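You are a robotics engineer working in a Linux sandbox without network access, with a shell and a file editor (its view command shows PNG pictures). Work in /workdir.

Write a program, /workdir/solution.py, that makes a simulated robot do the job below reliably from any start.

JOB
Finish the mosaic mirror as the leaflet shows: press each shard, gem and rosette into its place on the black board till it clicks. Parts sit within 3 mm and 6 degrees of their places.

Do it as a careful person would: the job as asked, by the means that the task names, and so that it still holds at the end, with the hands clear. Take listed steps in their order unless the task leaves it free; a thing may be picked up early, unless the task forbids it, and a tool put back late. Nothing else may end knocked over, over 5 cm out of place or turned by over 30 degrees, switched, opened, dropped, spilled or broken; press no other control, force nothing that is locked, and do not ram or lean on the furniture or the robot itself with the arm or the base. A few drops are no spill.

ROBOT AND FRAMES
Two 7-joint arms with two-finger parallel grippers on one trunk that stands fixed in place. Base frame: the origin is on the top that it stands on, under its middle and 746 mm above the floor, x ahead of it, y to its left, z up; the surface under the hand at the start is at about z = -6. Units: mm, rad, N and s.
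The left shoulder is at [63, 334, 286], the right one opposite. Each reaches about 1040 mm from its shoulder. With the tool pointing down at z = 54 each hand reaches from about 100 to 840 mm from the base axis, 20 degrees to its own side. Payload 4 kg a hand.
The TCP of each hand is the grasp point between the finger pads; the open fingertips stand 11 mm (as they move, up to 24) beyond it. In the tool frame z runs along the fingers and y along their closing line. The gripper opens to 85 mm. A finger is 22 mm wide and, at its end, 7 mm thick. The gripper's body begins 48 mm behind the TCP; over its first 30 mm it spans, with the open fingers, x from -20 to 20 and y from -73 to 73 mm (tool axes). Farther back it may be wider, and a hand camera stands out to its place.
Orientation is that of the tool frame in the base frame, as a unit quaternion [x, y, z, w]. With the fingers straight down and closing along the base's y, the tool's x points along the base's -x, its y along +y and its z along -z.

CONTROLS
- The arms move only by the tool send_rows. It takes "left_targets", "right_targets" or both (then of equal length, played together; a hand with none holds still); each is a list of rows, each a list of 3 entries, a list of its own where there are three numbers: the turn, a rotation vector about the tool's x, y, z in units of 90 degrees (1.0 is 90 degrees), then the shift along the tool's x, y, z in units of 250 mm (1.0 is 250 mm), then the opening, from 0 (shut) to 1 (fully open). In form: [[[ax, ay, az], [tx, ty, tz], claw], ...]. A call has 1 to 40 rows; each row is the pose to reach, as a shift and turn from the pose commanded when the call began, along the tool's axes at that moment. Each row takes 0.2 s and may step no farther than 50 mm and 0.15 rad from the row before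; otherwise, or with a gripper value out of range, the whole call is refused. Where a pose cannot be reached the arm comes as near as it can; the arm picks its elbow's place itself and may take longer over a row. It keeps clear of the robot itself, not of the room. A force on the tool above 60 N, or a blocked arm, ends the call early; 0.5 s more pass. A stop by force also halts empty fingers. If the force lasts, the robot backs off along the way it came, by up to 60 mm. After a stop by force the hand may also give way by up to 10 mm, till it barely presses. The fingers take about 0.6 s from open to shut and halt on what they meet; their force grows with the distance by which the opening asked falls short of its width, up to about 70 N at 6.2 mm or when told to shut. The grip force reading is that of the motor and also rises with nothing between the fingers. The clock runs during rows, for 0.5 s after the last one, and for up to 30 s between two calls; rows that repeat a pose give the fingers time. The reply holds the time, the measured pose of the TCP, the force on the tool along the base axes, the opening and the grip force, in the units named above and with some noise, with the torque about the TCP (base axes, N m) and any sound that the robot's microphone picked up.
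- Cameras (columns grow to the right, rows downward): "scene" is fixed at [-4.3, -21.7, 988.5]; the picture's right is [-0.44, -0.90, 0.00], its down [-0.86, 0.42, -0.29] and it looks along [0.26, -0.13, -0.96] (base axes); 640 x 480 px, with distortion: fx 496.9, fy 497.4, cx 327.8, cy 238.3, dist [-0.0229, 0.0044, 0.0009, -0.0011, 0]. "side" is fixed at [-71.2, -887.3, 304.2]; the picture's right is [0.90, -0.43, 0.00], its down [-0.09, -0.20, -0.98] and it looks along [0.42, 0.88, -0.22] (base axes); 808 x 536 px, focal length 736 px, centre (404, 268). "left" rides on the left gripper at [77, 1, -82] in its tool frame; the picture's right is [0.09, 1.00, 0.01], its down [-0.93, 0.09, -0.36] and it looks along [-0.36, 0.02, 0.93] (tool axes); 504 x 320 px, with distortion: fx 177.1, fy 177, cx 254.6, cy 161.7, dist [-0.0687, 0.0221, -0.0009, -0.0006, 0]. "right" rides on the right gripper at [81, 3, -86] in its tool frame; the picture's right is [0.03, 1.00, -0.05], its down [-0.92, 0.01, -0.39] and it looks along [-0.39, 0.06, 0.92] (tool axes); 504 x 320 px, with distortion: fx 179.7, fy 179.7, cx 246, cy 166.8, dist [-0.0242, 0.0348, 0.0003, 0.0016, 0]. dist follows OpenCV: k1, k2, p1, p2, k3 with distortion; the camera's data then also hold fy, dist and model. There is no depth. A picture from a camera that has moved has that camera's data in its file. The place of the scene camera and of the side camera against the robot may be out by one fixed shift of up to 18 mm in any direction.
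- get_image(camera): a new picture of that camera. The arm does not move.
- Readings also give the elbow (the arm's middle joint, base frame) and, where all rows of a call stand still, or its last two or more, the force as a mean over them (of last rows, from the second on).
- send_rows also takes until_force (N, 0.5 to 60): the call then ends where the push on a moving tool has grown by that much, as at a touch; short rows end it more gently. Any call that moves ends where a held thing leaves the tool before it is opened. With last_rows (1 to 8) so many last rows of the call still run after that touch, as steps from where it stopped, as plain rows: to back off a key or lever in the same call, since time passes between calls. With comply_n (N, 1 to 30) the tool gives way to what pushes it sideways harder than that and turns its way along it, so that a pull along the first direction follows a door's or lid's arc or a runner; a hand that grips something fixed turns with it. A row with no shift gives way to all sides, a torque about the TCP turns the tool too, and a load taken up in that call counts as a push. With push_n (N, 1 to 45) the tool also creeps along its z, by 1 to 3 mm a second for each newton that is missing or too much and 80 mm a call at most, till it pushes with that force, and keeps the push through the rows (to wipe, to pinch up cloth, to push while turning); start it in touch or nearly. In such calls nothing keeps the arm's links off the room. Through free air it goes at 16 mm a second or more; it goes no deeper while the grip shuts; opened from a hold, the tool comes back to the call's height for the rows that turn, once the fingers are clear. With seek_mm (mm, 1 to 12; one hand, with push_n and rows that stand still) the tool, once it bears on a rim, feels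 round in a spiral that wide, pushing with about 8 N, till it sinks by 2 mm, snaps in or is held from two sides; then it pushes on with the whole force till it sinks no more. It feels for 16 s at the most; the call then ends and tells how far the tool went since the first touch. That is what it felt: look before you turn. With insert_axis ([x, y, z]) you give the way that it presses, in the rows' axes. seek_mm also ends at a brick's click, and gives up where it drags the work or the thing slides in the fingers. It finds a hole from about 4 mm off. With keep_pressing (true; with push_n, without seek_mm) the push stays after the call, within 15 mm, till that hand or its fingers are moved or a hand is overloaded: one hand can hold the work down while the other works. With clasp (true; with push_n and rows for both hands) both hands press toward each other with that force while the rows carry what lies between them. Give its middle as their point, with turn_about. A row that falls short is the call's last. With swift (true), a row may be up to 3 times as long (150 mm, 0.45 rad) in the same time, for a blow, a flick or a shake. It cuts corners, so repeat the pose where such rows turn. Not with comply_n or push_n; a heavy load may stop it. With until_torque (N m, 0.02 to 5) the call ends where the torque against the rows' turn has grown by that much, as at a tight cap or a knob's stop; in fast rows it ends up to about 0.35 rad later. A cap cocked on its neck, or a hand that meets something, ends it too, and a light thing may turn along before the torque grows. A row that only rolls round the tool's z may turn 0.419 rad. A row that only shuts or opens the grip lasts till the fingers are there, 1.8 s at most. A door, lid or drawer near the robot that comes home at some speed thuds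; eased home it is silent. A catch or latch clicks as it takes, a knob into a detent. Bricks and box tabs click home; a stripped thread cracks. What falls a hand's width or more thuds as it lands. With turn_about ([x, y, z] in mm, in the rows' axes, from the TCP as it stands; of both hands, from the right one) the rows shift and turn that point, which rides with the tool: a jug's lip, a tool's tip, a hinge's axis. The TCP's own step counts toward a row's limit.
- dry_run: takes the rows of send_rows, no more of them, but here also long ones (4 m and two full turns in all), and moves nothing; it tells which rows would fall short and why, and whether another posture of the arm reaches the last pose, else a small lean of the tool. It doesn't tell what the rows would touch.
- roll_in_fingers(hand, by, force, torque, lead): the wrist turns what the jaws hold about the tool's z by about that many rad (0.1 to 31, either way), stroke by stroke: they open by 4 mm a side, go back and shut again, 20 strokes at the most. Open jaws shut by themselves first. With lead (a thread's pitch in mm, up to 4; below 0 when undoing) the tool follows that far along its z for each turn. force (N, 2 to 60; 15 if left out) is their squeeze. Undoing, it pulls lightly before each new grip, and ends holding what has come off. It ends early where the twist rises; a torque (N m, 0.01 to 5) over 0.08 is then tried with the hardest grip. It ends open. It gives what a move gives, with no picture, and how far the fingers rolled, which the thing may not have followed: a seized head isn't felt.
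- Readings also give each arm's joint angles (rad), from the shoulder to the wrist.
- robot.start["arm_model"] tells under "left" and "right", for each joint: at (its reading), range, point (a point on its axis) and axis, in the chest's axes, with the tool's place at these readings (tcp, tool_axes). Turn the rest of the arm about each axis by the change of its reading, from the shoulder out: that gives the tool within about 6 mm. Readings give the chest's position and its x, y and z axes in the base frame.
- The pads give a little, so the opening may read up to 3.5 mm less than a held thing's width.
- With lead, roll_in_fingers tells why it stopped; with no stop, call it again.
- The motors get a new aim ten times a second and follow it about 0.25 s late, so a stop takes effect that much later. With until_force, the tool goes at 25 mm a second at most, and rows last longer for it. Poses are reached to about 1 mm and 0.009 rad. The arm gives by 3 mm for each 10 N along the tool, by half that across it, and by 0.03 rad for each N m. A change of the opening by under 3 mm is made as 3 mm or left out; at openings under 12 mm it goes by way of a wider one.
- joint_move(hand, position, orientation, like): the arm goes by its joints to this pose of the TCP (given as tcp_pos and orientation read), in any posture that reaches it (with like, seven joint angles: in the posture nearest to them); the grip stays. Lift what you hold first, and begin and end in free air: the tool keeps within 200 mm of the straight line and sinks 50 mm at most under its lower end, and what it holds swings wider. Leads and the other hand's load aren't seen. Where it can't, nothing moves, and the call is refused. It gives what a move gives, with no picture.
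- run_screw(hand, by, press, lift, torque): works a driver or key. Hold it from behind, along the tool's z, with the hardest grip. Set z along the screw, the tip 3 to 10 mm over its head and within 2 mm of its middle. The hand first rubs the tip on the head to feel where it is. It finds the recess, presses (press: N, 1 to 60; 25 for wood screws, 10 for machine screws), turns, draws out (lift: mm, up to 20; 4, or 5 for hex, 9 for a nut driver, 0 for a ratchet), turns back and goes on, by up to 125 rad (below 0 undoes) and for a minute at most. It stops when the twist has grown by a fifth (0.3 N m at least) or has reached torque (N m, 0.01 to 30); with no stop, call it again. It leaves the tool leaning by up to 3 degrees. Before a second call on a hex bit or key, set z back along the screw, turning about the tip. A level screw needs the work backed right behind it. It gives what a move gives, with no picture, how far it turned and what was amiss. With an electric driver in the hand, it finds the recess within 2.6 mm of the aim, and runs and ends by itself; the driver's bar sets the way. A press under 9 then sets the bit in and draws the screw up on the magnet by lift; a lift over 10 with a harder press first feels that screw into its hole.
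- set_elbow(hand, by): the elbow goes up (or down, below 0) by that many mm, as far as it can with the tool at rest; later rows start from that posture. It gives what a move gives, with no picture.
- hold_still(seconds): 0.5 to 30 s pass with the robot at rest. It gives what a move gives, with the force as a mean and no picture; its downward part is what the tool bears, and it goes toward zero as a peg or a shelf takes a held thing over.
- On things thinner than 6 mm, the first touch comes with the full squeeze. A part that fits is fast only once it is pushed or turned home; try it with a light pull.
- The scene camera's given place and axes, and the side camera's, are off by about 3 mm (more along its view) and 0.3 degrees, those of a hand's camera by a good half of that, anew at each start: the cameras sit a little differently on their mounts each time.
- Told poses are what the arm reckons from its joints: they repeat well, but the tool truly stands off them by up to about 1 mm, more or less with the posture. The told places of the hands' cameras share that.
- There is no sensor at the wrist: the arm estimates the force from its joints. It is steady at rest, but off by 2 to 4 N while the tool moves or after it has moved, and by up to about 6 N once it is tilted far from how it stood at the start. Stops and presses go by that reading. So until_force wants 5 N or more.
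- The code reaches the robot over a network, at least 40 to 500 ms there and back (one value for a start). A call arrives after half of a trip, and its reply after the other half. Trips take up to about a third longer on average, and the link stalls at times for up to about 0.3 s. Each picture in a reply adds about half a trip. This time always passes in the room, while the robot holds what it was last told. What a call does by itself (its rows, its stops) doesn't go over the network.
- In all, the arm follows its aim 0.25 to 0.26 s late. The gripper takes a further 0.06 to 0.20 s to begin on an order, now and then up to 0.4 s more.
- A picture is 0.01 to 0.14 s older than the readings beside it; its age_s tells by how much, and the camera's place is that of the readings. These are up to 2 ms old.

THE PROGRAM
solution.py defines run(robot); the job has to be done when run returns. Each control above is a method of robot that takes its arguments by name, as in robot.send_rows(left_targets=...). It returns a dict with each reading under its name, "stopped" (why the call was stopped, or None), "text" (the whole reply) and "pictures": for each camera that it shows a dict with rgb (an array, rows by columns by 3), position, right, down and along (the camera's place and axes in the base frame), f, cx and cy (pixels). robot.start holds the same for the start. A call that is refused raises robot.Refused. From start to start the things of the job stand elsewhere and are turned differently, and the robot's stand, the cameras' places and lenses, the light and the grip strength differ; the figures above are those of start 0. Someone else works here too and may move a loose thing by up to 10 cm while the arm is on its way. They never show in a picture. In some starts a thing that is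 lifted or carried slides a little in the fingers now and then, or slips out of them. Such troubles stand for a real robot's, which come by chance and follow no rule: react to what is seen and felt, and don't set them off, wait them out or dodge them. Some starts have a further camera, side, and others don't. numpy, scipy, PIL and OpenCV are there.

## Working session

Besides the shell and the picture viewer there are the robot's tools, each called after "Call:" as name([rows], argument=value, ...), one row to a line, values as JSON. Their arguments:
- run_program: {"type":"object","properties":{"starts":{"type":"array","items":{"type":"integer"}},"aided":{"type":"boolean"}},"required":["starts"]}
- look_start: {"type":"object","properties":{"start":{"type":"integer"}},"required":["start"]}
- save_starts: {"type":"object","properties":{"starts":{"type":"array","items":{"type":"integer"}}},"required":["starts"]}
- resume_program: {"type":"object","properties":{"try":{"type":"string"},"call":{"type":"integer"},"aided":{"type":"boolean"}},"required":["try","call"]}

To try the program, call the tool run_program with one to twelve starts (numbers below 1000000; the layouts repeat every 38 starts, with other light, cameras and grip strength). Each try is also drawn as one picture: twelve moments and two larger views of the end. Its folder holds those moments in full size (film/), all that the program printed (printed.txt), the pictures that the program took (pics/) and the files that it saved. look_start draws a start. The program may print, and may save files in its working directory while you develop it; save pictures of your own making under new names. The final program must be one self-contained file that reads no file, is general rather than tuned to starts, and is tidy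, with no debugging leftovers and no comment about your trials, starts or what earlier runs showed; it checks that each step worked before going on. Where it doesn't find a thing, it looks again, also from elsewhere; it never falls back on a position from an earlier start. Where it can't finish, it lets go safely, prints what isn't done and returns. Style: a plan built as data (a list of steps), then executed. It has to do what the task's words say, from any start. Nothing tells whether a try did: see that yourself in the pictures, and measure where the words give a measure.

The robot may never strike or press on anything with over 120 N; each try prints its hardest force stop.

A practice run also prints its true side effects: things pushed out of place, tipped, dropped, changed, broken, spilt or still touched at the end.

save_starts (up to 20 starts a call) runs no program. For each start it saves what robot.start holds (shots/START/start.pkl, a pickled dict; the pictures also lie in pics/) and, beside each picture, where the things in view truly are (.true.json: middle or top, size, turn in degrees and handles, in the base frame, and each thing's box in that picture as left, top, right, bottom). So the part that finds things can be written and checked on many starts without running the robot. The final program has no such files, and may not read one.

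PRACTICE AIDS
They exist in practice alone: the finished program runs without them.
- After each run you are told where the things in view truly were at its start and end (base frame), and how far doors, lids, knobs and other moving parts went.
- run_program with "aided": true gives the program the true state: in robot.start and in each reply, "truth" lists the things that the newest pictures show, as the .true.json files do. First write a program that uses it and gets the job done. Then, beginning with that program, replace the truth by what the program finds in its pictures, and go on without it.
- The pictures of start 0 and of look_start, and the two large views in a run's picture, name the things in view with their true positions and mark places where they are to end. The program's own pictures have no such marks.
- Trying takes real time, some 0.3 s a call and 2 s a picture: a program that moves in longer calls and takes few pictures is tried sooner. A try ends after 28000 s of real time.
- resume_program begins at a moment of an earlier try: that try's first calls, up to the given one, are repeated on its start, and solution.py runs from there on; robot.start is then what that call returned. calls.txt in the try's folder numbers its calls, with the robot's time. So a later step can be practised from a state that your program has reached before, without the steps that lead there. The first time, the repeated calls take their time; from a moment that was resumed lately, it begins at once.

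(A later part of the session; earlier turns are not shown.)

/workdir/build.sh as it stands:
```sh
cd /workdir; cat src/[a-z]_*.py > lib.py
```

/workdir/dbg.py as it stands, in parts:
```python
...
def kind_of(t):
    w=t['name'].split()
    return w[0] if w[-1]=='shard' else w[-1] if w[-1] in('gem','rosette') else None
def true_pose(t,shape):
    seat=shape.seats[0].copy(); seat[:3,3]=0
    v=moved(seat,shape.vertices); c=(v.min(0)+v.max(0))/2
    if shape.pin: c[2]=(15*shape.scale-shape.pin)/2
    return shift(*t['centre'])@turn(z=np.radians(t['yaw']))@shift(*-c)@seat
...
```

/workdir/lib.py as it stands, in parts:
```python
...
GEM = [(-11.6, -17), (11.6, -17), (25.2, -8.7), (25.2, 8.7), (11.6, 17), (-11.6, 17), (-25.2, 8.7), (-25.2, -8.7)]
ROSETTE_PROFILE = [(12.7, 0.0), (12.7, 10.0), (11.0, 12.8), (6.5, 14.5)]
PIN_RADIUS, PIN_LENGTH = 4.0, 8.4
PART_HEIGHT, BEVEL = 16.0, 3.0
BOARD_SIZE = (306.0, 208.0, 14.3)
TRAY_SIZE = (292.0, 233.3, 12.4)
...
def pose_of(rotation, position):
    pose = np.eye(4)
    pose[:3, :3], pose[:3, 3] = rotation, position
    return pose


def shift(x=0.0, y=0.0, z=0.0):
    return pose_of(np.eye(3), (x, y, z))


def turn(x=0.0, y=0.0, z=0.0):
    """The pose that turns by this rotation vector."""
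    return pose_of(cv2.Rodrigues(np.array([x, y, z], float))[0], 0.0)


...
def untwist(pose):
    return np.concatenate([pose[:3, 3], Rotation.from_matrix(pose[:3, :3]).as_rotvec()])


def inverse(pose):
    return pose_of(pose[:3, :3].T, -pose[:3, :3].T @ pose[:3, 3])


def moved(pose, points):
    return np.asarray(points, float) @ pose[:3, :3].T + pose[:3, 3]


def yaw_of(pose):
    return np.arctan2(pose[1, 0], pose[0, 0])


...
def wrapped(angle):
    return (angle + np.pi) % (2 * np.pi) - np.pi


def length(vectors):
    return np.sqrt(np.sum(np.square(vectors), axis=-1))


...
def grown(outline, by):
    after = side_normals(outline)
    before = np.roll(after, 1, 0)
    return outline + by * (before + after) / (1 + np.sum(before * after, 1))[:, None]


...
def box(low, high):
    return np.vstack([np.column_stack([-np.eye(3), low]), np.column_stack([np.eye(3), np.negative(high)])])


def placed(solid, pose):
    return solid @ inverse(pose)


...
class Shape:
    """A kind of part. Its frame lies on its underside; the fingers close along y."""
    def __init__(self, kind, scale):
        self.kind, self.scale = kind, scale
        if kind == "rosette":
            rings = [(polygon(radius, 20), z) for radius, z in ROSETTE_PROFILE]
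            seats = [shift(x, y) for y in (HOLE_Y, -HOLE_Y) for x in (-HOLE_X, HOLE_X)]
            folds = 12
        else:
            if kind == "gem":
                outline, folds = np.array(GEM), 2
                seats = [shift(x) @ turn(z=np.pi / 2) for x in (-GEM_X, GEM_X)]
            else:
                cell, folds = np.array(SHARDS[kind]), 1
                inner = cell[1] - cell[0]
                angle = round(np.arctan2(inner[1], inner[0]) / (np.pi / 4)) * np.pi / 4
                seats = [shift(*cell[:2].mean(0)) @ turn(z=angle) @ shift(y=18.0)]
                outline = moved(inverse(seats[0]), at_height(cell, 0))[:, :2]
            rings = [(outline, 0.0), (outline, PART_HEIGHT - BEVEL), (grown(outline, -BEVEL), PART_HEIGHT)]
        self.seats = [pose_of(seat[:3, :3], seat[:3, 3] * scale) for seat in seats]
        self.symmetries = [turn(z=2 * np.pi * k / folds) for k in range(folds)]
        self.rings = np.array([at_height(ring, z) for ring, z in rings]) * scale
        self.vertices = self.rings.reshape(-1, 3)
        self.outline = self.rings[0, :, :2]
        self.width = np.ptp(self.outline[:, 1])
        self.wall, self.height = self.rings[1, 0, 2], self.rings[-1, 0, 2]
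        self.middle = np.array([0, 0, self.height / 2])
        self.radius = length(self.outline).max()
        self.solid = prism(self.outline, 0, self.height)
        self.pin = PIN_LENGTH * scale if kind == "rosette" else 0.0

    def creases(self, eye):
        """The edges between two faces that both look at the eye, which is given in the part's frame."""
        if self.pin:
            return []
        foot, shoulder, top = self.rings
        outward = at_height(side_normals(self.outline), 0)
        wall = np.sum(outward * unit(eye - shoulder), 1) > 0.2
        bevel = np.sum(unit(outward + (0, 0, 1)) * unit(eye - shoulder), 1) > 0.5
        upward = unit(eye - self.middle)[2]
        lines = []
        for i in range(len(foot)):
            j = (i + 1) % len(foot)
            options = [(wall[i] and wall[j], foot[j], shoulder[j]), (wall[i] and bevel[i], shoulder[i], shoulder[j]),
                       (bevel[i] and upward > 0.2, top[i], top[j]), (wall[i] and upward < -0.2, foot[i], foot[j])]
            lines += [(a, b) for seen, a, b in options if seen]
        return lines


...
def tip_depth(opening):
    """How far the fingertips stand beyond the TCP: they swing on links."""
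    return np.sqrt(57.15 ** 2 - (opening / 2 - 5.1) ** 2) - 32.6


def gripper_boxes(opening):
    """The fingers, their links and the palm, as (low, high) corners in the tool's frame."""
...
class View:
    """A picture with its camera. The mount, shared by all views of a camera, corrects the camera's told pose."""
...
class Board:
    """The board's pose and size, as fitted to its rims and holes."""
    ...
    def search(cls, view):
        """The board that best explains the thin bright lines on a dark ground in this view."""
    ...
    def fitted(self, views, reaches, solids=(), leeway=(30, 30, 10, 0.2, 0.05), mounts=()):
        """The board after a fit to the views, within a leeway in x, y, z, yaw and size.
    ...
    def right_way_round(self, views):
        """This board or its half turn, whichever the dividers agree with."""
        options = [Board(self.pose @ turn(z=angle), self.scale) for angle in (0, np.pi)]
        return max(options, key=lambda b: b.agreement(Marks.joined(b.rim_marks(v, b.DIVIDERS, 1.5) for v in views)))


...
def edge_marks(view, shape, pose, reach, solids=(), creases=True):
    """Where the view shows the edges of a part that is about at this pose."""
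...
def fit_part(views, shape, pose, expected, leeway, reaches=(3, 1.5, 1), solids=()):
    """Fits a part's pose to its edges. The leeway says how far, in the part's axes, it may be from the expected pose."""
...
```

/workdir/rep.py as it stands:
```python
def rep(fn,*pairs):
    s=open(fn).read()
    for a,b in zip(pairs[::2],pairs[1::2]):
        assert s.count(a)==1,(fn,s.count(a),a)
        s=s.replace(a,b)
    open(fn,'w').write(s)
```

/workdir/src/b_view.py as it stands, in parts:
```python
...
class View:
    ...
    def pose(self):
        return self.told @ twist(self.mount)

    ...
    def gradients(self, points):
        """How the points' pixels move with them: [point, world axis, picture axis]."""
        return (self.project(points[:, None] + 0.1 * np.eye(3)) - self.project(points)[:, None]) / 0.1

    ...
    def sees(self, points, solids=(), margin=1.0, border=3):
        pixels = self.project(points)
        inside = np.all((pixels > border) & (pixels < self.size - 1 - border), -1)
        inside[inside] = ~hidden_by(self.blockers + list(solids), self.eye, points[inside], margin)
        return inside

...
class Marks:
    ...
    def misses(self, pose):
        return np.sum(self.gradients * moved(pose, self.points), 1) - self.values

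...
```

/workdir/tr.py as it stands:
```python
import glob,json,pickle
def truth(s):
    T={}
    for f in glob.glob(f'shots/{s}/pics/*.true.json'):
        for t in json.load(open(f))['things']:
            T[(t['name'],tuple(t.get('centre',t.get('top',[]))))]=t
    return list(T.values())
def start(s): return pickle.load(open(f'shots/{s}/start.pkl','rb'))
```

View /workdir/v/o.png

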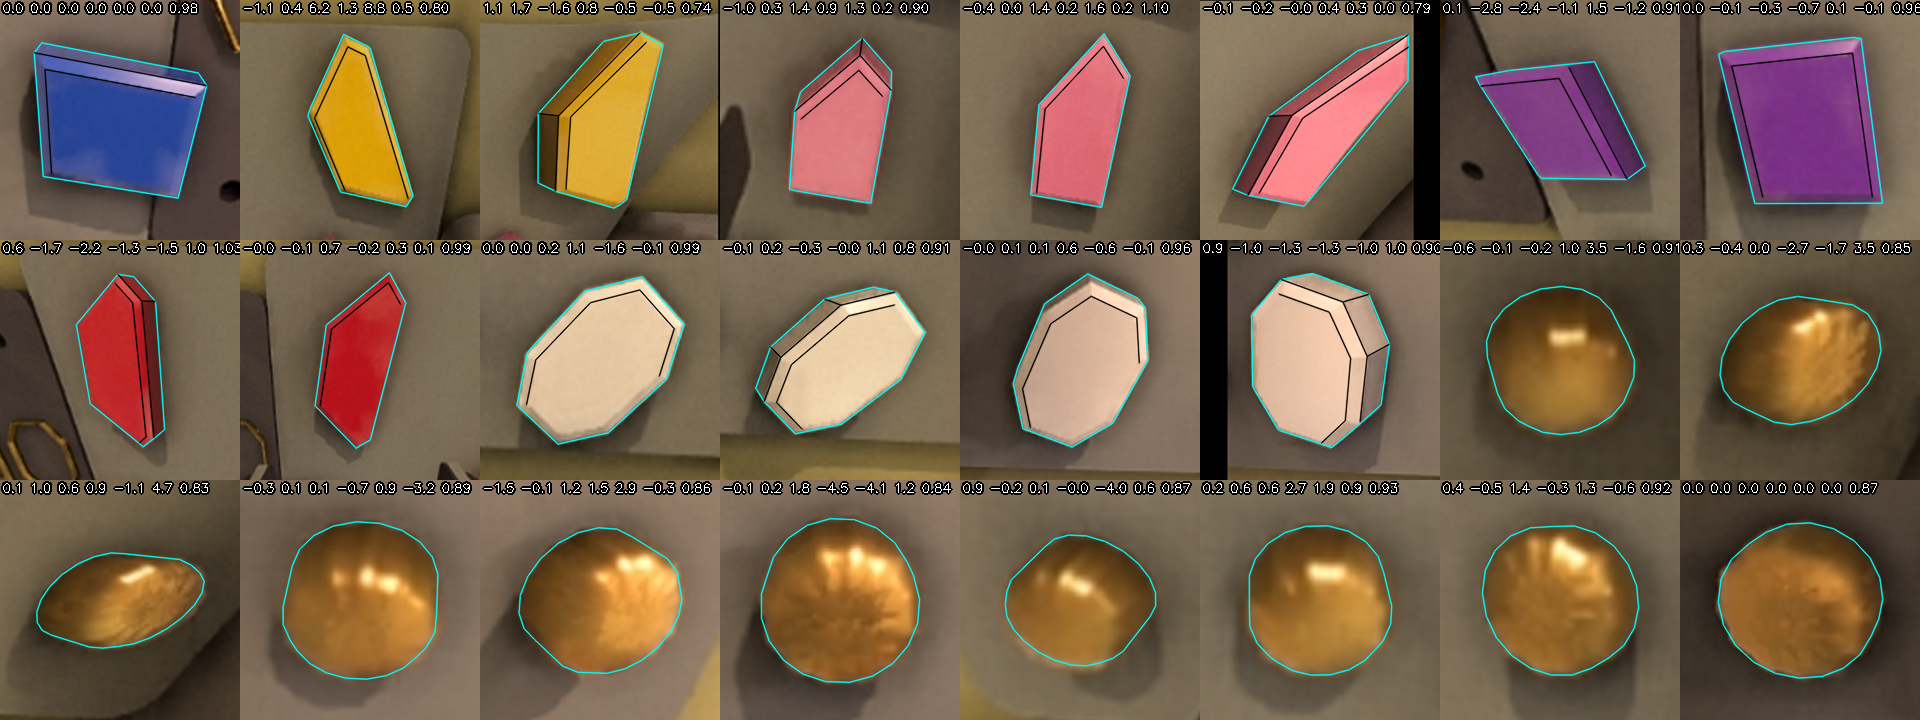

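```bash
cd /workdir && cat > t2.py <<'E'
from dbg import *
from tr import *
from scipy.optimize import least_squares
V,b=pickle.load(open('v3.pkl','rb'))
items=[]
for t in truth(3):
    k=kind_of(t)
    if not k or k in('blue','rosette'): continue
    sh=Shape(k,b.scale); P=true_pose(t,sh)
    vs=[v for v in V[:-1] if v.sees(moved(P,sh.vertices)).all() and length(v.eye-P[:3,3])<330]
    if len(vs)<2: continue
    a=fit_part(vs,sh,P,P,[10,10,5,.001,.001,.3])
    for v in vs:
        m=edge_marks(v,sh,a.pose,1.2); no=len(edge_marks(v,sh,a.pose,1.2,creases=False).values)
        outer=np.arange(len(m.values))<no
        z=m.points[:,2]/b.scale; ring=np.where(z<.01,0,np.where(abs(z-13)<.01,1,np.where(z>15.99,2,3)))
        side=np.argmax(m.points@sh.solid[:-2,:3].T+sh.solid[:-2,3],1); n=sh.solid[side,:3]@a.pose[:3,:3].T
        sg=np.sign(np.sum(m.gradients*(moved(a.pose,m.points)-a.middle),1))
        items.append((k+str(t['centre'][0]),a.pose,m,outer*sg,ring,np.sum(n*m.gradients,1),side))
names=sorted(set(i[0] for i in items))
def res(x):
    r=[]
    for n,P,m,o,ring,gn,side in items:
        j=names.index(n); p=x[7+4*j:11+4*j]
        e=m.misses(P@shift(*p[:3])@turn(z=p[3]))+o*x[0]
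        for q in range(3): e=e+(ring==q)*(gn*x[1+q]+m.gradients[:,2]*x[4+q])
        r.append(e*np.sqrt(m.weights)*(ring<3)/.3)
    return np.r_[np.concatenate(r),x[6]*100]
s=least_squares(res,np.zeros(7+4*len(names)),loss='cauchy'); print('bias px, outward foot/shoulder/top, dz foot/shoulder/top',s.x[:7],np.median(abs(s.fun))*.3)
for j,n in enumerate(names): print(n,sum(i[0]==n for i in items),[i for i in items if i[0]==n][0][1][2,3]+s.x[9+4*j])
k=0; import collections; A=collections.defaultdict(list)
for n,P,m,o,ring,gn,side in items:
    e=s.fun[k:k+len(gn)]*.3; k+=len(gn)
    for ee,g,sd,w in zip(e,gn,side,m.weights*(ring<3)):
        if w>.4 and abs(g)>.6: A[n[:3],sd].append(-ee/np.sqrt(w)/g)
for n in sorted(set(a for a,_ in A)): print(n,np.array([np.median(A[n,i]) for i in range(8) if (n,i) in A]))
E
python3 t2.py
```

```text
bias px, outward foot/shoulder/top, dz foot/shoulder/top [ 0.01 -0.14  0.11  0.13  1.26  0.54  0.  ] 0.12108786805781348
gem436.0 3 12.756218690188755
gem489.0 2 12.91058572000066
pink392.0 3 12.690172940236788
purple401.0 6 12.774557753056442
red283.0 3 12.838343135280914
yellow284.0 2 13.002139574938136
gem [-0.03  0.08  0.15  0.07 -0.05 -0.03  0.21  0.07]
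pin [0.07 0.07 0.06 0.27 0.01]
pur [-0.01 -0.21 -0.06 -0.18]
red [ 0.09 -0.07 -0.1   0.02 -0.16  0.01]
yel [ 0.1  -0.15  0.02  0.07 -0.1   0.01]
```

```bash
cd /workdir && python3 - <<'E'
from rep import *
rep('src/a_kit.py',"PART_HEIGHT, BEVEL = 16.0, 3.0","PART_HEIGHT, BEVEL, CHAMFER = 16.0, 2.7, 1.2",
"BOARD_SIZE = (306.0, 208.0, 14.3)","BOARD_SIZE = (306.0, 208.0, 14.0)",
"[(12.7, 0.0), (12.7, 10.0),","[(12.2, 0.0), (12.7, 1.0), (12.7, 10.0),",
"rings = [(outline, 0.0), (outline, PART_HEIGHT - BEVEL), (grown(outline, -BEVEL), PART_HEIGHT)]","""rings = [(grown(outline, -CHAMFER), 0.0), (outline, CHAMFER), (outline, PART_HEIGHT - BEVEL),
                     (grown(outline, -BEVEL), PART_HEIGHT)]""",
"self.outline = self.rings[0, :, :2]","self.outline = self.rings[1, :, :2]","self.rings[1, 0, 2], self","self.rings[2, 0, 2], self",
"foot, shoulder, top = self.rings","foot, shoulder, top = self.rings[1:]")
E
sh build.sh; cat > exp.py <<'E'

import pickle,time
np.set_printoptions(precision=2,suppress=True,linewidth=170)
DOWN=turn(y=np.pi)
def true_pose(t,shape):
    seat=shape.seats[0].copy(); seat[:3,3]=0
    v=moved(seat,shape.vertices); c=(v.min(0)+v.max(0))/2
    if shape.pin: c[2]=(15*shape.scale-shape.pin)/2
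    return shift(*t['centre'])@turn(z=np.radians(t['yaw']))@shift(*-c)@seat
def run(robot):
    st=robot.start; h='left'
    tool=lambda r,h='left':pose_of(Rotation.from_quat(r[h+'_orientation']).as_matrix(),r[h+'_tcp_pos'])
    S=dict(aim=shift(*st['left_tcp_pos'])@DOWN,g=85,r=st); log=[]
    def move(T,g=None,step=45,hold=1,say='',**kw):
        if g is not None: S['g']=g
        d=untwist(inverse(S['aim'])@T); n=int(max(1,np.ceil(length(d[:3])/step),np.ceil(length(d[3:])/.14)))
        rows=[[list(d[3:]*k/n/(np.pi/2)),list(d[:3]*k/n/250),S['g']/85] for k in range(1,n+1)]
        r=robot.send_rows(left_targets=rows+rows[-1:]*hold,**kw); S['r']=r
        S['aim']=T if not r['stopped'] else tool(r)
        ex={k:v for k,v in r.items() if k not in st and 'allow' not in k}
        if say or r['stopped'] or any('mean' not in k for k in ex): print(say,r['t'],'err',untwist(inverse(T)@tool(r))*[1,1,1,57,57,57],'F',r['left_contact_force'],'w',r['left_grip_width'],r['left_finger_force'],r['stopped'] or '',ex)
        return r
    mount=np.zeros(6)
    def pic(tag=''):
        p=robot.get_image(camera='left')['pictures']['left']; v=View(p,mount,[placed(box(*b),tool(S['r'])) for b in gripper_boxes(S['r']['left_grip_width'])])
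        log.append((tag,p,tool(S['r']),S['r']['left_grip_width'])); return v
    robot.send_rows(right_targets=[[[0,0,0],[.05*k,-.15*k,-.05*k],1] for k in range(1,7)])
    sv=View(robot.get_image(camera='scene')['pictures']['scene'],np.zeros(6))
    b=Board.search(sv).fitted([sv],(3,2,1.5),leeway=(30,30,1,.2,.05)); c=b.pose[:3,3]
    V=[]
    for d,yaw,tl in [((0,20,170),-1.57,0),((0,-40,70),-1.57,.5),((40,0,70),-.3,.1),((0,0,70),-1.57,-.2),((-40,0,70),-2.9,.1)]:
        move(shift(*(c+d))@turn(z=yaw)@DOWN@turn(y=tl)); V.append(pic('cal'))
    b=b.fitted(V[:1],(8,6,4,2)).right_way_round(V[:1]).fitted(V,(6,3,2,1.5,1.5),mounts=[(mount,[3,3,3,.004,.004,.004])])
    print(b.pose[:3,3],b.scale,mount)
    move(shift(320,145,80)@turn(z=-1.57)@DOWN)
    for rad in(260,240,220,200,160,120,90):
        for tl in(0,.2,.4,.6,.8):
            T=shift(60+rad,330,25)@turn(z=np.pi)@DOWN@turn(y=-tl)
            T2=shift(60+rad,330,25)@turn(z=-1.57)@DOWN@turn(y=tl)
            T3=shift(60+rad,330,25)@turn(z=-.6)@DOWN@turn(y=tl)
            o=[]
            for X in (T2,T3):
                rows=[[list(d[3:]/(np.pi/2)),list(d[:3]/250),.6] for d in [untwist(inverse(S['aim'])@Y) for Y in(shift(z=80)@X,X)]]
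                w=length(moved(X,(0,0,-309.5))-(60,330,286))
                if 225<w<300: print(rad,tl,X is T2,round(w),robot.dry_run(left_targets=rows)['text'][:330])
    for g in (85,36,5):
        T=shift(320,145,12+tip_depth(g))@turn(z=-1.57)@DOWN
        move(shift(z=6)@T,g=g,hold=4)
        for dz in(2,0,-2,-4): move(shift(z=dz)@T,hold=3,say=f'touch {g} {dz}')
        move(shift(z=30)@T)
    done=[]
    for k,seat,off in [('pink',0,(0,0)),('purple',0,(1.5,0)),('red',0,(0,2.5)),('gem',0,(1,1)),('rosette',0,(0,0)),('rosette',2,(1.5,0))]:
        t=sorted([t for t in st['truth'] if k in t['name'] and t['centre'][1]>0 and 'size' in t],key=lambda t:t['centre'][1])[seat>0]
        sh=Shape(k,b.scale); P=true_pose(t,sh); goal=b.pose@sh.seats[seat]
        if sh.pin: P=shift(*P[:3,3])@turn(z=-1.0); goal=shift(*goal[:3,3])@turn(z=-1.0)
        rel=inverse(b.pose)@goal
        Gs=[turn(z=a)@shift(z=6+tip_depth(sh.width))@DOWN for a in(0,np.pi)]
        bad=lambda T:abs(wrapped(yaw_of(T@DOWN)+np.pi-np.arctan2(T[1,3]-330,T[0,3]-60)-.5))
        G=min(Gs,key=lambda G:max(bad(P@G),bad(goal@G)))
        if sh.pin and seat: G=turn(z=np.pi)@Gs[0]
        def via(T):
            q=S['r']['left_joint angles'][6]; A=shift(z=max(0,100-S['aim'][2,3]))@S['aim']; move(A)
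            az=lambda T:np.arctan2(T[1,3]-330,T[0,3]-60)
            d=wrapped(yaw_of(T)-yaw_of(A)-az(T)+az(A)+q)-q+az(T)-az(A)
            move(shift(*(A[:3,3]+T[:3,3])/2)@turn(z=yaw_of(A@DOWN)+d/2)@DOWN); move(shift(z=max(0,100-T[2,3]))@T); move(T)
        S['g']=sh.width+20
        via(shift(z=70)@P@G); v1=pic('hover '+k); move(shift(z=25)@P@G); v2=pic('hover2 '+k)
        a=fit_part([v1,v2],sh,P,P,[10,10,3,.001,.001,.3 if not sh.pin else .001]); print('=====',k,off,untwist(inverse(P)@a.pose),a.score); P=a.pose
        move(P@G,step=10,hold=2,say='down'); move(P@G,g=0,hold=0,say='shut'); H=inverse(tool(S['r']))@P
        move(shift(z=50)@P@G,step=15,say='lift'); v=pic('held '+k); T=tool(S['r'])
        a=fit_part([v],sh,T@H,T@H,[3,3,3,.05,.1,.05]); print('inhand',untwist(inverse(T@H)@a.pose)*[1,1,1,57,57,57],untwist(inverse(T@inverse(G))@a.pose)*[1,1,1,57,57,57],a.score)
        via(shift(z=25+sh.pin)@goal@G); v=pic('over '+k); T=tool(S['r'])
        a=fit_part([v],sh,T@H,T@H,[3,3,.3,.005,.02,.05 if not sh.pin else .001]); print('inhand',untwist(inverse(T@H)@a.pose)*[1,1,1,57,57,57],a.score); H=inverse(T)@a.pose
        b2=b.fitted([v],(3,2,1.5),solids=[placed(sh.solid,a.pose)]+[placed(s.solid,b.pose@r) for s,r in done],leeway=(3,3,.2,.02,1e-5)); print('board',untwist(inverse(b.pose)@b2.pose)*[1,1,1,57,57,57])
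        E=b2.pose@rel@shift(*off)@inverse(H)
        for dz in([12,9,7,5,3] if sh.pin else [7,4,2])+[0,-2,-4,-6,-8,-10,-12]:
            r=move(shift(z=dz)@E,step=6,hold=2,say=f'dz {dz}')
            if 'click' in r['text'] or r['stopped']: break
        move(shift(z=.5)@E,hold=2,say='ease'); move(shift(z=.5)@E,g=sh.width+10,hold=0,say='open'); move(shift(z=45)@E,step=15); v=pic('after '+k)
        a=fit_part([v],sh,b2.pose@rel,b2.pose@rel,[3,3,3,.1,.1,.1]); print('after',untwist(inverse(b2.pose@rel)@a.pose)*[1,1,1,57,57,57],a.score)
        done.append((sh,rel))
    pickle.dump((log,mount,b.pose,b.scale),open('log.pkl','wb'))
E
cat lib.py exp.py > solution.py
```

```text
(no output)
```

Call:
run_program(starts=[3], aided=true)

```text
start 3: the program ran to its end; ended at 374 s after 242 calls; force stops 1, the hardest at 60 N; side effects: try shorts tub was pushed out of place; picture: runs/004_start3/film.png
truly, at the start (base frame, mm): black mirror board middle [347.0, -131.0, 9.0], turned -94.0 degrees; blue shard middle [374.0, -306.0, 21.0], turned 124.0 degrees; yellow shard middle [284.0, 213.0, 20.0], turned 18.0 degrees; pink shard middle [392.0, 185.0, 20.0], turned -55.0 degrees; teal shard middle [217.0, -454.0, 20.0], turned -91.0 degrees; orange shard middle [142.0, -428.0, 7.0], turned -50.0 degrees; purple shard middle [401.0, 53.0, 20.0], turned -170.0 degrees; green shard middle [366.0, -466.0, 20.0], turned 1.0 degrees; red shard middle [283.0, 80.0, 20.0], turned 78.0 degrees; white gem middle [489.0, 112.0, 20.0], turned -137.0 degrees; white gem middle [436.0, -435.0, 20.0], turned -115.0 degrees; gold rosette middle [487.0, 214.0, 15.0], turned 168.0 degrees; gold rosette middle [448.0, -333.0, 15.0], turned 49.0 degrees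; gold rosette middle [476.0, 56.0, 15.0], turned 160.0 degrees; gold rosette middle [437.0, -493.0, 15.0], turned -35.0 degrees; mirror leaflet middle [630.0, -168.0, 132.0], turned -92.0 degrees
truly, at the end (base frame, mm): black mirror board middle [347.0, -134.0, 9.0], turned -94.0 degrees; blue shard middle [373.0, -309.0, 21.0], turned 125.0 degrees; yellow shard middle [230.0, 85.0, 7.0], turned 112.0 degrees; pink shard middle [297.0, 296.0, 7.0], turned -45.0 degrees; teal shard middle [217.0, -456.0, 20.0], turned -91.0 degrees; orange shard middle [142.0, -428.0, 7.0], turned -50.0 degrees; purple shard middle [438.0, 47.0, 20.0], turned -169.0 degrees; green shard middle [365.0, -468.0, 20.0], turned 1.0 degrees; red shard middle [373.0, 55.0, 20.0], turned 44.0 degrees; white gem middle [523.0, 101.0, 20.0], turned -137.0 degrees; white gem middle [436.0, -437.0, 20.0], turned -115.0 degrees; gold rosette middle [526.0, 211.0, 15.0], turned 168.0 degrees; gold rosette middle [448.0, -337.0, 15.0], turned 49.0 degrees; gold rosette middle [514.0, 50.0, 15.0], turned 160.0 degrees; gold rosette middle [436.0, -496.0, 15.0], turned -35.0 degrees; shorts tub middle [404.0, 509.0, 37.0], turned 144.0 degrees
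ght_mean force': [0.27, 0.36, 0.29], 'stops so far': '1, the hardest at 60 N'}
dz 3 356.4 err [-204.36  227.66  -43.52    0.3     0.87   81.71] F [-6.2, -6.2, -1.5] w 8.0 83.2  {'left_mean force': [-6.3, -6.28, -1.55], 'right_mean force': [0.3, 0.36, 0.27], 'stops so far': '1, the hardest at 60 N'}
dz 0 358.2 err [-204.63  227.    -44.33    0.03    0.92   81.6 ] F [-6.9, -6.1, -1.3] w 8.3 82.9  {'left_mean force': [-6.86, -6.22, -1.34], 'right_mean force': [0.26, 0.37, 0.23], 'stops so far': '1, the hardest at 60 N'}
dz -2 360.0 err [-204.3   227.21  -43.42   -0.13    1.     81.7 ] F [-6.5, -6.6, -1.1] w 8.3 82.5  {'left_mean force': [-6.62, -6.57, -1.07], 'right_mean force': [0.3, 0.39, 0.21], 'stops so far': '1, the hardest at 60 N'}
dz -4 361.5 err [-204.05  227.02  -43.32   -0.44    1.16   81.81] F [-5.1, -7.9, 0.2] w 8.3 82.2  {'left_mean force': [-5.14, -7.86, 0.13], 'right_mean force': [0.31, 0.34, 0.23], 'stops so far': '1, the hardest at 60 N'}
dz -6 363.2 err [-204.13  226.61  -43.93   -0.55    1.52   81.8 ] F [-5.3, -9.5, 1.6] w 8.3 82.4  {'left_mean force': [-5.25, -8.81, 1.45], 'right_mean force': [0.27, 0.36, 0.23], 'stops so far': '1, the hardest at 60 N'}
dz -8 365.0 err [-203.88  226.78  -45.12   -0.62    1.76   81.85] F [-5.4, -10.7, 2.9] w 8.3 83.0  {'left_mean force': [-5.33, -10.75, 2.97], 'right_mean force': [0.27, 0.4, 0.24], 'stops so far': '1, the hardest at 60 N'}
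dz -10 366.5 err [-203.41  226.25  -45.22   -0.81    1.96   81.85] F [-5.6, -11.4, 4.1] w 8.3 82.8  {'left_mean force': [-5.64, -11.54, 4.12], 'right_mean force': [0.24, 0.4, 0.26], 'stops so far': '1, the hardest at 60 N'}
dz -12 368.1 err [-203.3   225.72  -45.53   -1.05    1.89   81.8 ] F [-7.0, -11.9, 5.6] w 8.3 82.6  {'left_mean force': [-6.74, -11.47, 5.41], 'right_mean force': [0.23, 0.43, 0.29], 'stops so far': '1, the hardest at 60 N'}
ease 369.6 err [-204.25  226.77  -43.53    0.3     0.87   81.81] F [-6.8, -8.9, -1.7] w 8.3 82.7  {'left_mean force': [-7.03, -8.19, -1.59], 'right_mean force': [0.22, 0.39, 0.31], 'stops so far': '1, the hardest at 60 N'}
open 371.2 err [-209.1   228.46  -43.24    0.11   -0.23   85.38] F [0.0, 0.0, 0.6] w 36.0 0.1  {'left_mean force': [-1.99, -2.3, 0.04], 'right_mean force': [0.17, 0.38, 0.3], 'stops so far': '1, the hardest at 60 N'}
 372.9 err [-208.18  228.35  -43.83    0.11   -0.23   85.38] F [0.4, 0.8, 1.3] w 36.0 0.1  {'stops so far': '1, the hardest at 60 N'}
after [-2.49  0.25 -2.96 -0.77 -2.17 -0.07] 0.09432827519285979
```

```bash
cd /workdir && sed -e "s/'left_mean force.*'right_mean force': \[[^]]*\]//" runs/004_start3/printed.txt | head -62 | cut -c1-300
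```

```text
 11.1 err [18.01 -1.51 -8.63 -0.1  -4.95 -0.31] F [0.4, 0.1, 1.4] w 85.2 0.0  {'left hand out of reach, approached as far as the arm can': 'row 4 (row 4: joint 6, 7 at its end (1 is at the shoulder); short by 20.0 mm and 0.087 rad)'}
 21.7 err [ 30.4   -4.39  -9.62  -7.1  -13.38 -53.94] F [-0.7, 0.5, 0.7] w 85.2 0.0  {'left hand out of reach, approached as far as the arm can': 'row 4 (row 4: joint 7 at its end (1 is at the shoulder); short by 4.0 mm and 0.14 rad)'}
[ 335.39 -130.55   12.  ] 1.0223295975567528 [ 0.1  -0.3  -4.27  0.   -0.    0.  ]
 25.8 err [-104.86 -172.28   26.4     8.8   -14.6   -44.36] F [-1.0, -0.4, 2.1] w 85.2 0.0  {'left hand out of reach, approached as far as the arm can': 'row 9 (row 9: joint 4 at its end (1 is at the shoulder); short by 4.0 mm and 0.017 rad)'}
260 0 True 264 left hand would fall short: row 1, 2 (row 1: joint 4 at its end (1 is at the shoulder); short by 185.0 mm and 0.0 rad; no clear posture reaches the last pose from here; it does with the tool turned by [0.524, 0.0, -0.017] rad about the base axes)
260 0 False 264 left hand would fall short: row 1, 2 (row 1: joint 4 at its end (1 is at the shoulder); short by 185.0 mm and 0.96 rad; no clear posture reaches the last pose from here; it does with the tool turned by [0.506, 0.087, -0.052] rad about the base axes)
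260 0.2 True 271 left hand would fall short: row 1, 2 (row 1: joint 4 at its end (1 is at the shoulder); short by 184.0 mm and 0.192 rad; no clear posture reaches the last pose from here; it does with the tool turned by [0.367, 0.349, -0.122] rad about the base axes)
260 0.4 True 288 left hand would fall short: row 1, 2 (row 1: joint 4 at its end (1 is at the shoulder); short by 177.0 mm and 0.367 rad; no clear posture reaches the last pose from here; it does with the tool turned by [0.192, 0.175, -0.052] rad about the base axes)
240 0 True 245 left hand would fall short: row 1, 2 (row 1: joint 4 at its end (1 is at the shoulder); short by 186.0 mm and 0.0 rad; no clear posture reaches the last pose from here; it does with the tool turned by [0.367, 0.349, -0.122] rad about the base axes)
240 0 False 245 left hand would fall short: row 1, 2 (row 1: joint 4 at its end (1 is at the shoulder); short by 186.0 mm and 0.96 rad; no clear posture reaches the last pose from here; it does with the tool turned by [0.436, -0.279, 0.07] rad about the base axes)
240 0.2 True 251 left hand would fall short: row 1, 2 (row 1: joint 4 at its end (1 is at the shoulder); short by 184.0 mm and 0.192 rad; no clear posture reaches the last pose from here; it does with the tool turned by [0.367, 0.349, -0.122] rad about the base axes)
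240 0.2 False 296 left hand would fall short: row 1, 2 (row 1: joint 4 at its end (1 is at the shoulder); short by 185.0 mm and 0.977 rad; no clear posture reaches the last pose from here; it does with the tool turned by [0.279, 0.384, -0.209] rad about the base axes)
240 0.4 True 270 left hand would fall short: row 1, 2 (row 1: joint 4 at its end (1 is at the shoulder); short by 177.0 mm and 0.367 rad; no clear posture reaches the last pose from here; it does with the tool turned by [0.017, 0.262, 0.0] rad about the base axes)
240 0.6 True 297 every row is in reach
220 0 True 225 left hand would fall short: row 1, 2 (row 1: joint 4 at its end (1 is at the shoulder); short by 189.0 mm and 0.0 rad; no clear posture reaches the last pose from here; it does with the tool turned by [0.367, 0.349, -0.122] rad about the base axes)
220 0 False 225 left hand would fall short: row 1, 2 (row 1: joint 4 at its end (1 is at the shoulder); short by 189.0 mm and 0.96 rad; no clear posture reaches the last pose from here; it does with the tool turned by [0.105, -0.489, 0.14] rad about the base axes)
220 0.2 True 232 left hand would fall short: row 1, 2 (row 1: joint 4 at its end (1 is at the shoulder); short by 187.0 mm and 0.192 rad; no clear posture reaches the last pose from here; it does with the tool turned by [0.262, -0.017, -0.052] rad about the base axes)
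220 0.2 False 276 left hand would fall short: row 1, 2 (row 1: joint 4 at its end (1 is at the shoulder); short by 187.0 mm and 0.977 rad; no clear posture reaches the last pose from here)
220 0.4 True 252 left hand would fall short: row 1, 2 (row 1: joint 4 at its end (1 is at the shoulder); short by 179.0 mm and 0.367 rad; no clear posture reaches the last pose from here; it does with the tool turned by [0.017, 0.262, 0.0] rad about the base axes)
220 0.6 True 281 every row is in reach
200 0.2 False 257 left hand would fall short: row 1, 2 (row 1: joint 4 at its end (1 is at the shoulder); short by 192.0 mm and 0.977 rad; no clear posture reaches the last pose from here)
200 0.4 True 235 left hand would fall short: row 1, 2 (row 1: joint 4 at its end (1 is at the shoulder); short by 173.0 mm and 0.332 rad; no clear posture reaches the last pose from here; it does with the tool turned by [0.017, 0.262, 0.0] rad about the base axes)
200 0.6 True 266 every row is in reach
160 0.4 False 269 left hand would fall short: row 1, 2 (row 1: joint 4 at its end (1 is at the shoulder); short by 201.0 mm and 0.977 rad; no clear posture reaches the last pose from here)
160 0.6 True 237 left hand would fall short: row 1, 2 (row 1: the arm would meet the robot's body; short by 113.0 mm and 0.332 rad; no clear posture reaches the last pose from here; it does with the tool turned by [-0.192, -0.175, 0.052] rad about the base axes)
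160 0.8 True 278 left hand would fall short: row 1, 2 (row 1: the arm would meet the robot's body; short by 113.0 mm and 0.436 rad; no clear posture reaches the last pose from here)
120 0.4 False 231 left hand would fall short: row 1, 2 (row 1: joint 4 at its end (1 is at the shoulder); short by 212.0 mm and 0.942 rad; no clear posture reaches the last pose from here; it does with the tool turned by [0.105, -0.489, 0.14] rad about the base axes)
120 0.6 False 282 left hand would fall short: row 1, 2 (row 1: joint 4 at its end (1 is at the shoulder); short by 167.0 mm and 0.785 rad; no clear posture reaches the last pose from here)
120 0.8 True 257 left hand would fall short: row 1, 2 (row 1: the arm would meet the robot's body; short by 155.0 mm and 0.541 rad; no clear posture reaches the last pose from here; it does with the tool turned by [-0.367, -0.349, 0.122] rad about the base axes)
90 0.6 False 254 left hand would fall short: row 1, 2 (row 1: the arm would meet the robot's body; short by 171.0 mm and 0.75 rad; no clear posture reaches the last pose from here; it does with the tool turned by [0.175, -0.175, -0.07] rad about the base axes)
90 0.8 True 244 left hand would fall short: row 1, 2 (row 1: the arm would meet the robot's body; short by 179.0 mm and 0.576 rad; no clear posture reaches the last pose from here; it does with the tool turned by [-0.367, -0.349, 0.122] rad about the base axes)
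touch 85 2 41.9 err [-112.47 -169.49    9.51    4.98  -12.77  -44.5 ] F [8.4, 17.5, 46.4] w 86.4 6.8  {}
touch 85 0 43.7 err [-112.37 -169.39    7.91    4.73  -12.68  -44.54] F [9.8, 18.7, 49.7] w 86.4 5.4  {}
touch 85 -2 45.0 err [-111.37 -168.79    6.21    3.57  -12.02  -44.72] F [-2.4, 1.3, 5.6] w 86.0 3.0 stopped in row 2 (left hand): the force on the tool passed its limit at 60 N (the readings are from after the stop); the commanded pose is now the measured one {'stops so far': '1, the hardest at 60 
touch 85 -4 48.3 err [ 1.01 -7.   -0.09  1.29 -0.64  0.69] F [-17.7, 3.9, 15.1] w 85.2 0.0  {, 'stops so far': '1, the hardest at 60 N'}
 49.7 err [ 2.   -2.7   4.61  1.13 -0.64  0.69] F [-8.2, 2.2, -0.1] w 85.2 0.3  {'stops so far': '1, the hardest at 60 N'}
 51.7 err [-0.3   0.3   3.28  0.48 -0.64 -0.12] F [-0.6, 0.0, 0.9] w 36.4 0.0  {, 'stops so far': '1, the hardest at 60 N'}
touch 36 2 53.5 err [-0.5   0.2   2.58  0.4  -0.56 -0.12] F [-1.0, -0.8, 2.8] w 36.4 0.0  {, 'stops so far': '1, the hardest at 60 N'}
touch 36 0 55.3 err [-0.5   0.7   0.78  0.16 -0.48 -0.12] F [-1.2, 0.4, 7.1] w 36.7 0.6  {, 'stops so far': '1, the hardest at 60 N'}
touch 36 -2 57.0 err [-0.5   0.7  -1.22  0.24 -0.4  -0.12] F [-0.5, 0.7, 10.1] w 36.7 1.1  {, 'stops so far': '1, the hardest at 60 N'}
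touch 36 -4 58.8 err [-0.6   0.7  -3.12  0.24 -0.4  -0.12] F [-0.9, 1.5, 15.2] w 36.7 2.0  {, 'stops so far': '1, the hardest at 60 N'}
 60.2 err [ 0.   -0.1   3.38  0.48 -0.81 -0.12] F [-0.2, 0.9, -0.4] w 36.4 0.1  {'stops so far': '1, the hardest at 60 N'}
 62.1 err [-0.    0.3   3.19  0.65 -0.81 -0.12] F [0.9, 0.7, 2.2] w 5.3 0.0  {, 'stops so far': '1, the hardest at 60 N'}
touch 5 2 63.9 err [ 0.1   0.5   2.89  0.48 -0.81 -0.12] F [-1.3, 1.6, 5.3] w 5.3 0.1  {, 'stops so far': '1, the hardest at 60 N'}
touch 5 0 65.6 err [-0.    0.5   0.99  0.48 -0.64 -0.04] F [-1.8, 1.9, 8.0] w 5.3 0.1  {, 'stops so far': '1, the hardest at 60 N'}
touch 5 -2 67.4 err [-0.4   0.5  -0.91  0.32 -0.48 -0.04] F [-1.2, 1.8, 12.4] w 5.3 0.6  {, 'stops so far': '1, the hardest at 60 N'}
touch 5 -4 69.1 err [-0.4   1.2  -2.91  0.32 -0.48 -0.12] F [1.8, 2.4, 17.0] w 2.7 3.3  {, 'stops so far': '1, the hardest at 60 N'}
 70.5 err [-0.2   0.5   3.39  0.64 -0.81 -0.04] F [0.6, 0.1, 0.4] w 5.3 0.0  {'stops so far': '1, the hardest at 60 N'}
 72.3 err [ 0.9   0.9   3.3   0.48 -0.97 -0.12] F [-0.3, -0.4, 1.0] w 56.8 0.0  {'stops so far': '1, the hardest at 60 N'}
 74.4 err [-20.36  -5.66   7.    -0.12  -1.02 -25.76] F [-0.4, -1.0, 0.9] w 56.8 0.0  {'left hand out of reach, approached as far as the arm can': 'row 4 (row 4: joint 6, 7 at its end (1 is at the shoulder); short by 5.0 mm and 0.087 rad)', 'stops so far': '1, the hardest at 60 N'}
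 75.6 err [-53.15  36.91  12.19  -0.44  -0.82 -75.52] F [-0.1, -0.1, 1.7] w 56.8 0.1  {'left hand out of reach, approached as far as the arm can': 'row 1 (row 1: joint 6, 7 at its end (1 is at the shoulder); short by 7.0 mm and 0.122 rad)', 'stops so far': '1, the hardest at 60 N'}
 76.9 err [-53.15  36.91  12.19  -0.44  -0.82 -75.52] F [-0.1, 0.0, 1.8] w 56.8 0.0  {, 'stops so far': '1, the hardest at 60 N'}
 79.0 err [-55.82  38.5   11.29  -0.53  -0.45 -75.62] F [0.2, -0.2, 0.1] w 56.8 0.1  {'stops so far': '1, the hardest at 60 N'}
===== pink (0, 0) [-1.31  0.28 -0.94  0.    0.   -0.13] 0.07714636161183244
down 80.9 err [-48.73  45.44 -14.85  -0.55  -0.29 -83.24] F [0.4, -0.3, 0.2] w 56.8 0.0  {'left hand out of reach, approached as far as the arm can': 'row 1 (row 1: joint 6, 7 at its end (1 is at the shoulder); short by 9.0 mm and 0.052 rad)', 'stops so far': '1, the hardest at 60 N'}
shut 82.7 err [-48.73  45.44 -14.75  -0.55  -0.29 -83.24] F [0.4, -0.2, 0.0] w 0.0 59.6  {, 'stops so far': '1, the hardest at 60 N'}
lift 84.6 err [-48.75  45.03 -14.85  -0.55  -0.29 -83.24] F [-0.9, 0.0, 0.9] w 0.0 59.7  {'stops so far': '1, the hardest at 60 N'}
inhand [-4.2  -0.19  1.03  0.25 -0.57 -3.88] [ 50.28 -39.12 -13.38   0.35  -0.93 -87.12] 0.10313090584557
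 86.6 err [-49.07  45.03 -14.6   -0.69  -0.4  -83.24] F [-0.3, 0.0, -0.2] w 0.0 59.2  {'stops so far': '1, the hardest at 60 N'}
 87.8 err [-101.7   -55.62  -30.91   -0.77   -0.31  -98.32] F [-0.9, -1.6, -0.7] w 0.0 60.3  {'left hand out of reach, approached as far as the arm can': 'row 1 (row 1: joint 6, 7 at its end (1 is at the shoulder); short by 40.0 mm and 0.087 rad)', 'stops so far': '1, the hardest at 60 N'}
 88.9 err [-210.43 -113.88  -14.     -0.72   -0.27 -114.01] F [-1.4, -0.9, 0.7] w 0.0 59.2  {'left hand out of reach, approached as far as the arm can': 'row 1 (row 1: joint 6, 7 at its end (1 is at the shoulder); short by 44.0 mm and 0.087 rad)', 'stops so far': '1, the hardest at 60 N'}
 90.4 err [-211.27 -112.76  -13.83   -0.86    0.39 -113.91] F [-0.8, 0.8, 0.8] w 0.0 59.7  {'stops so far': '1, the hardest at 60 N'}
```

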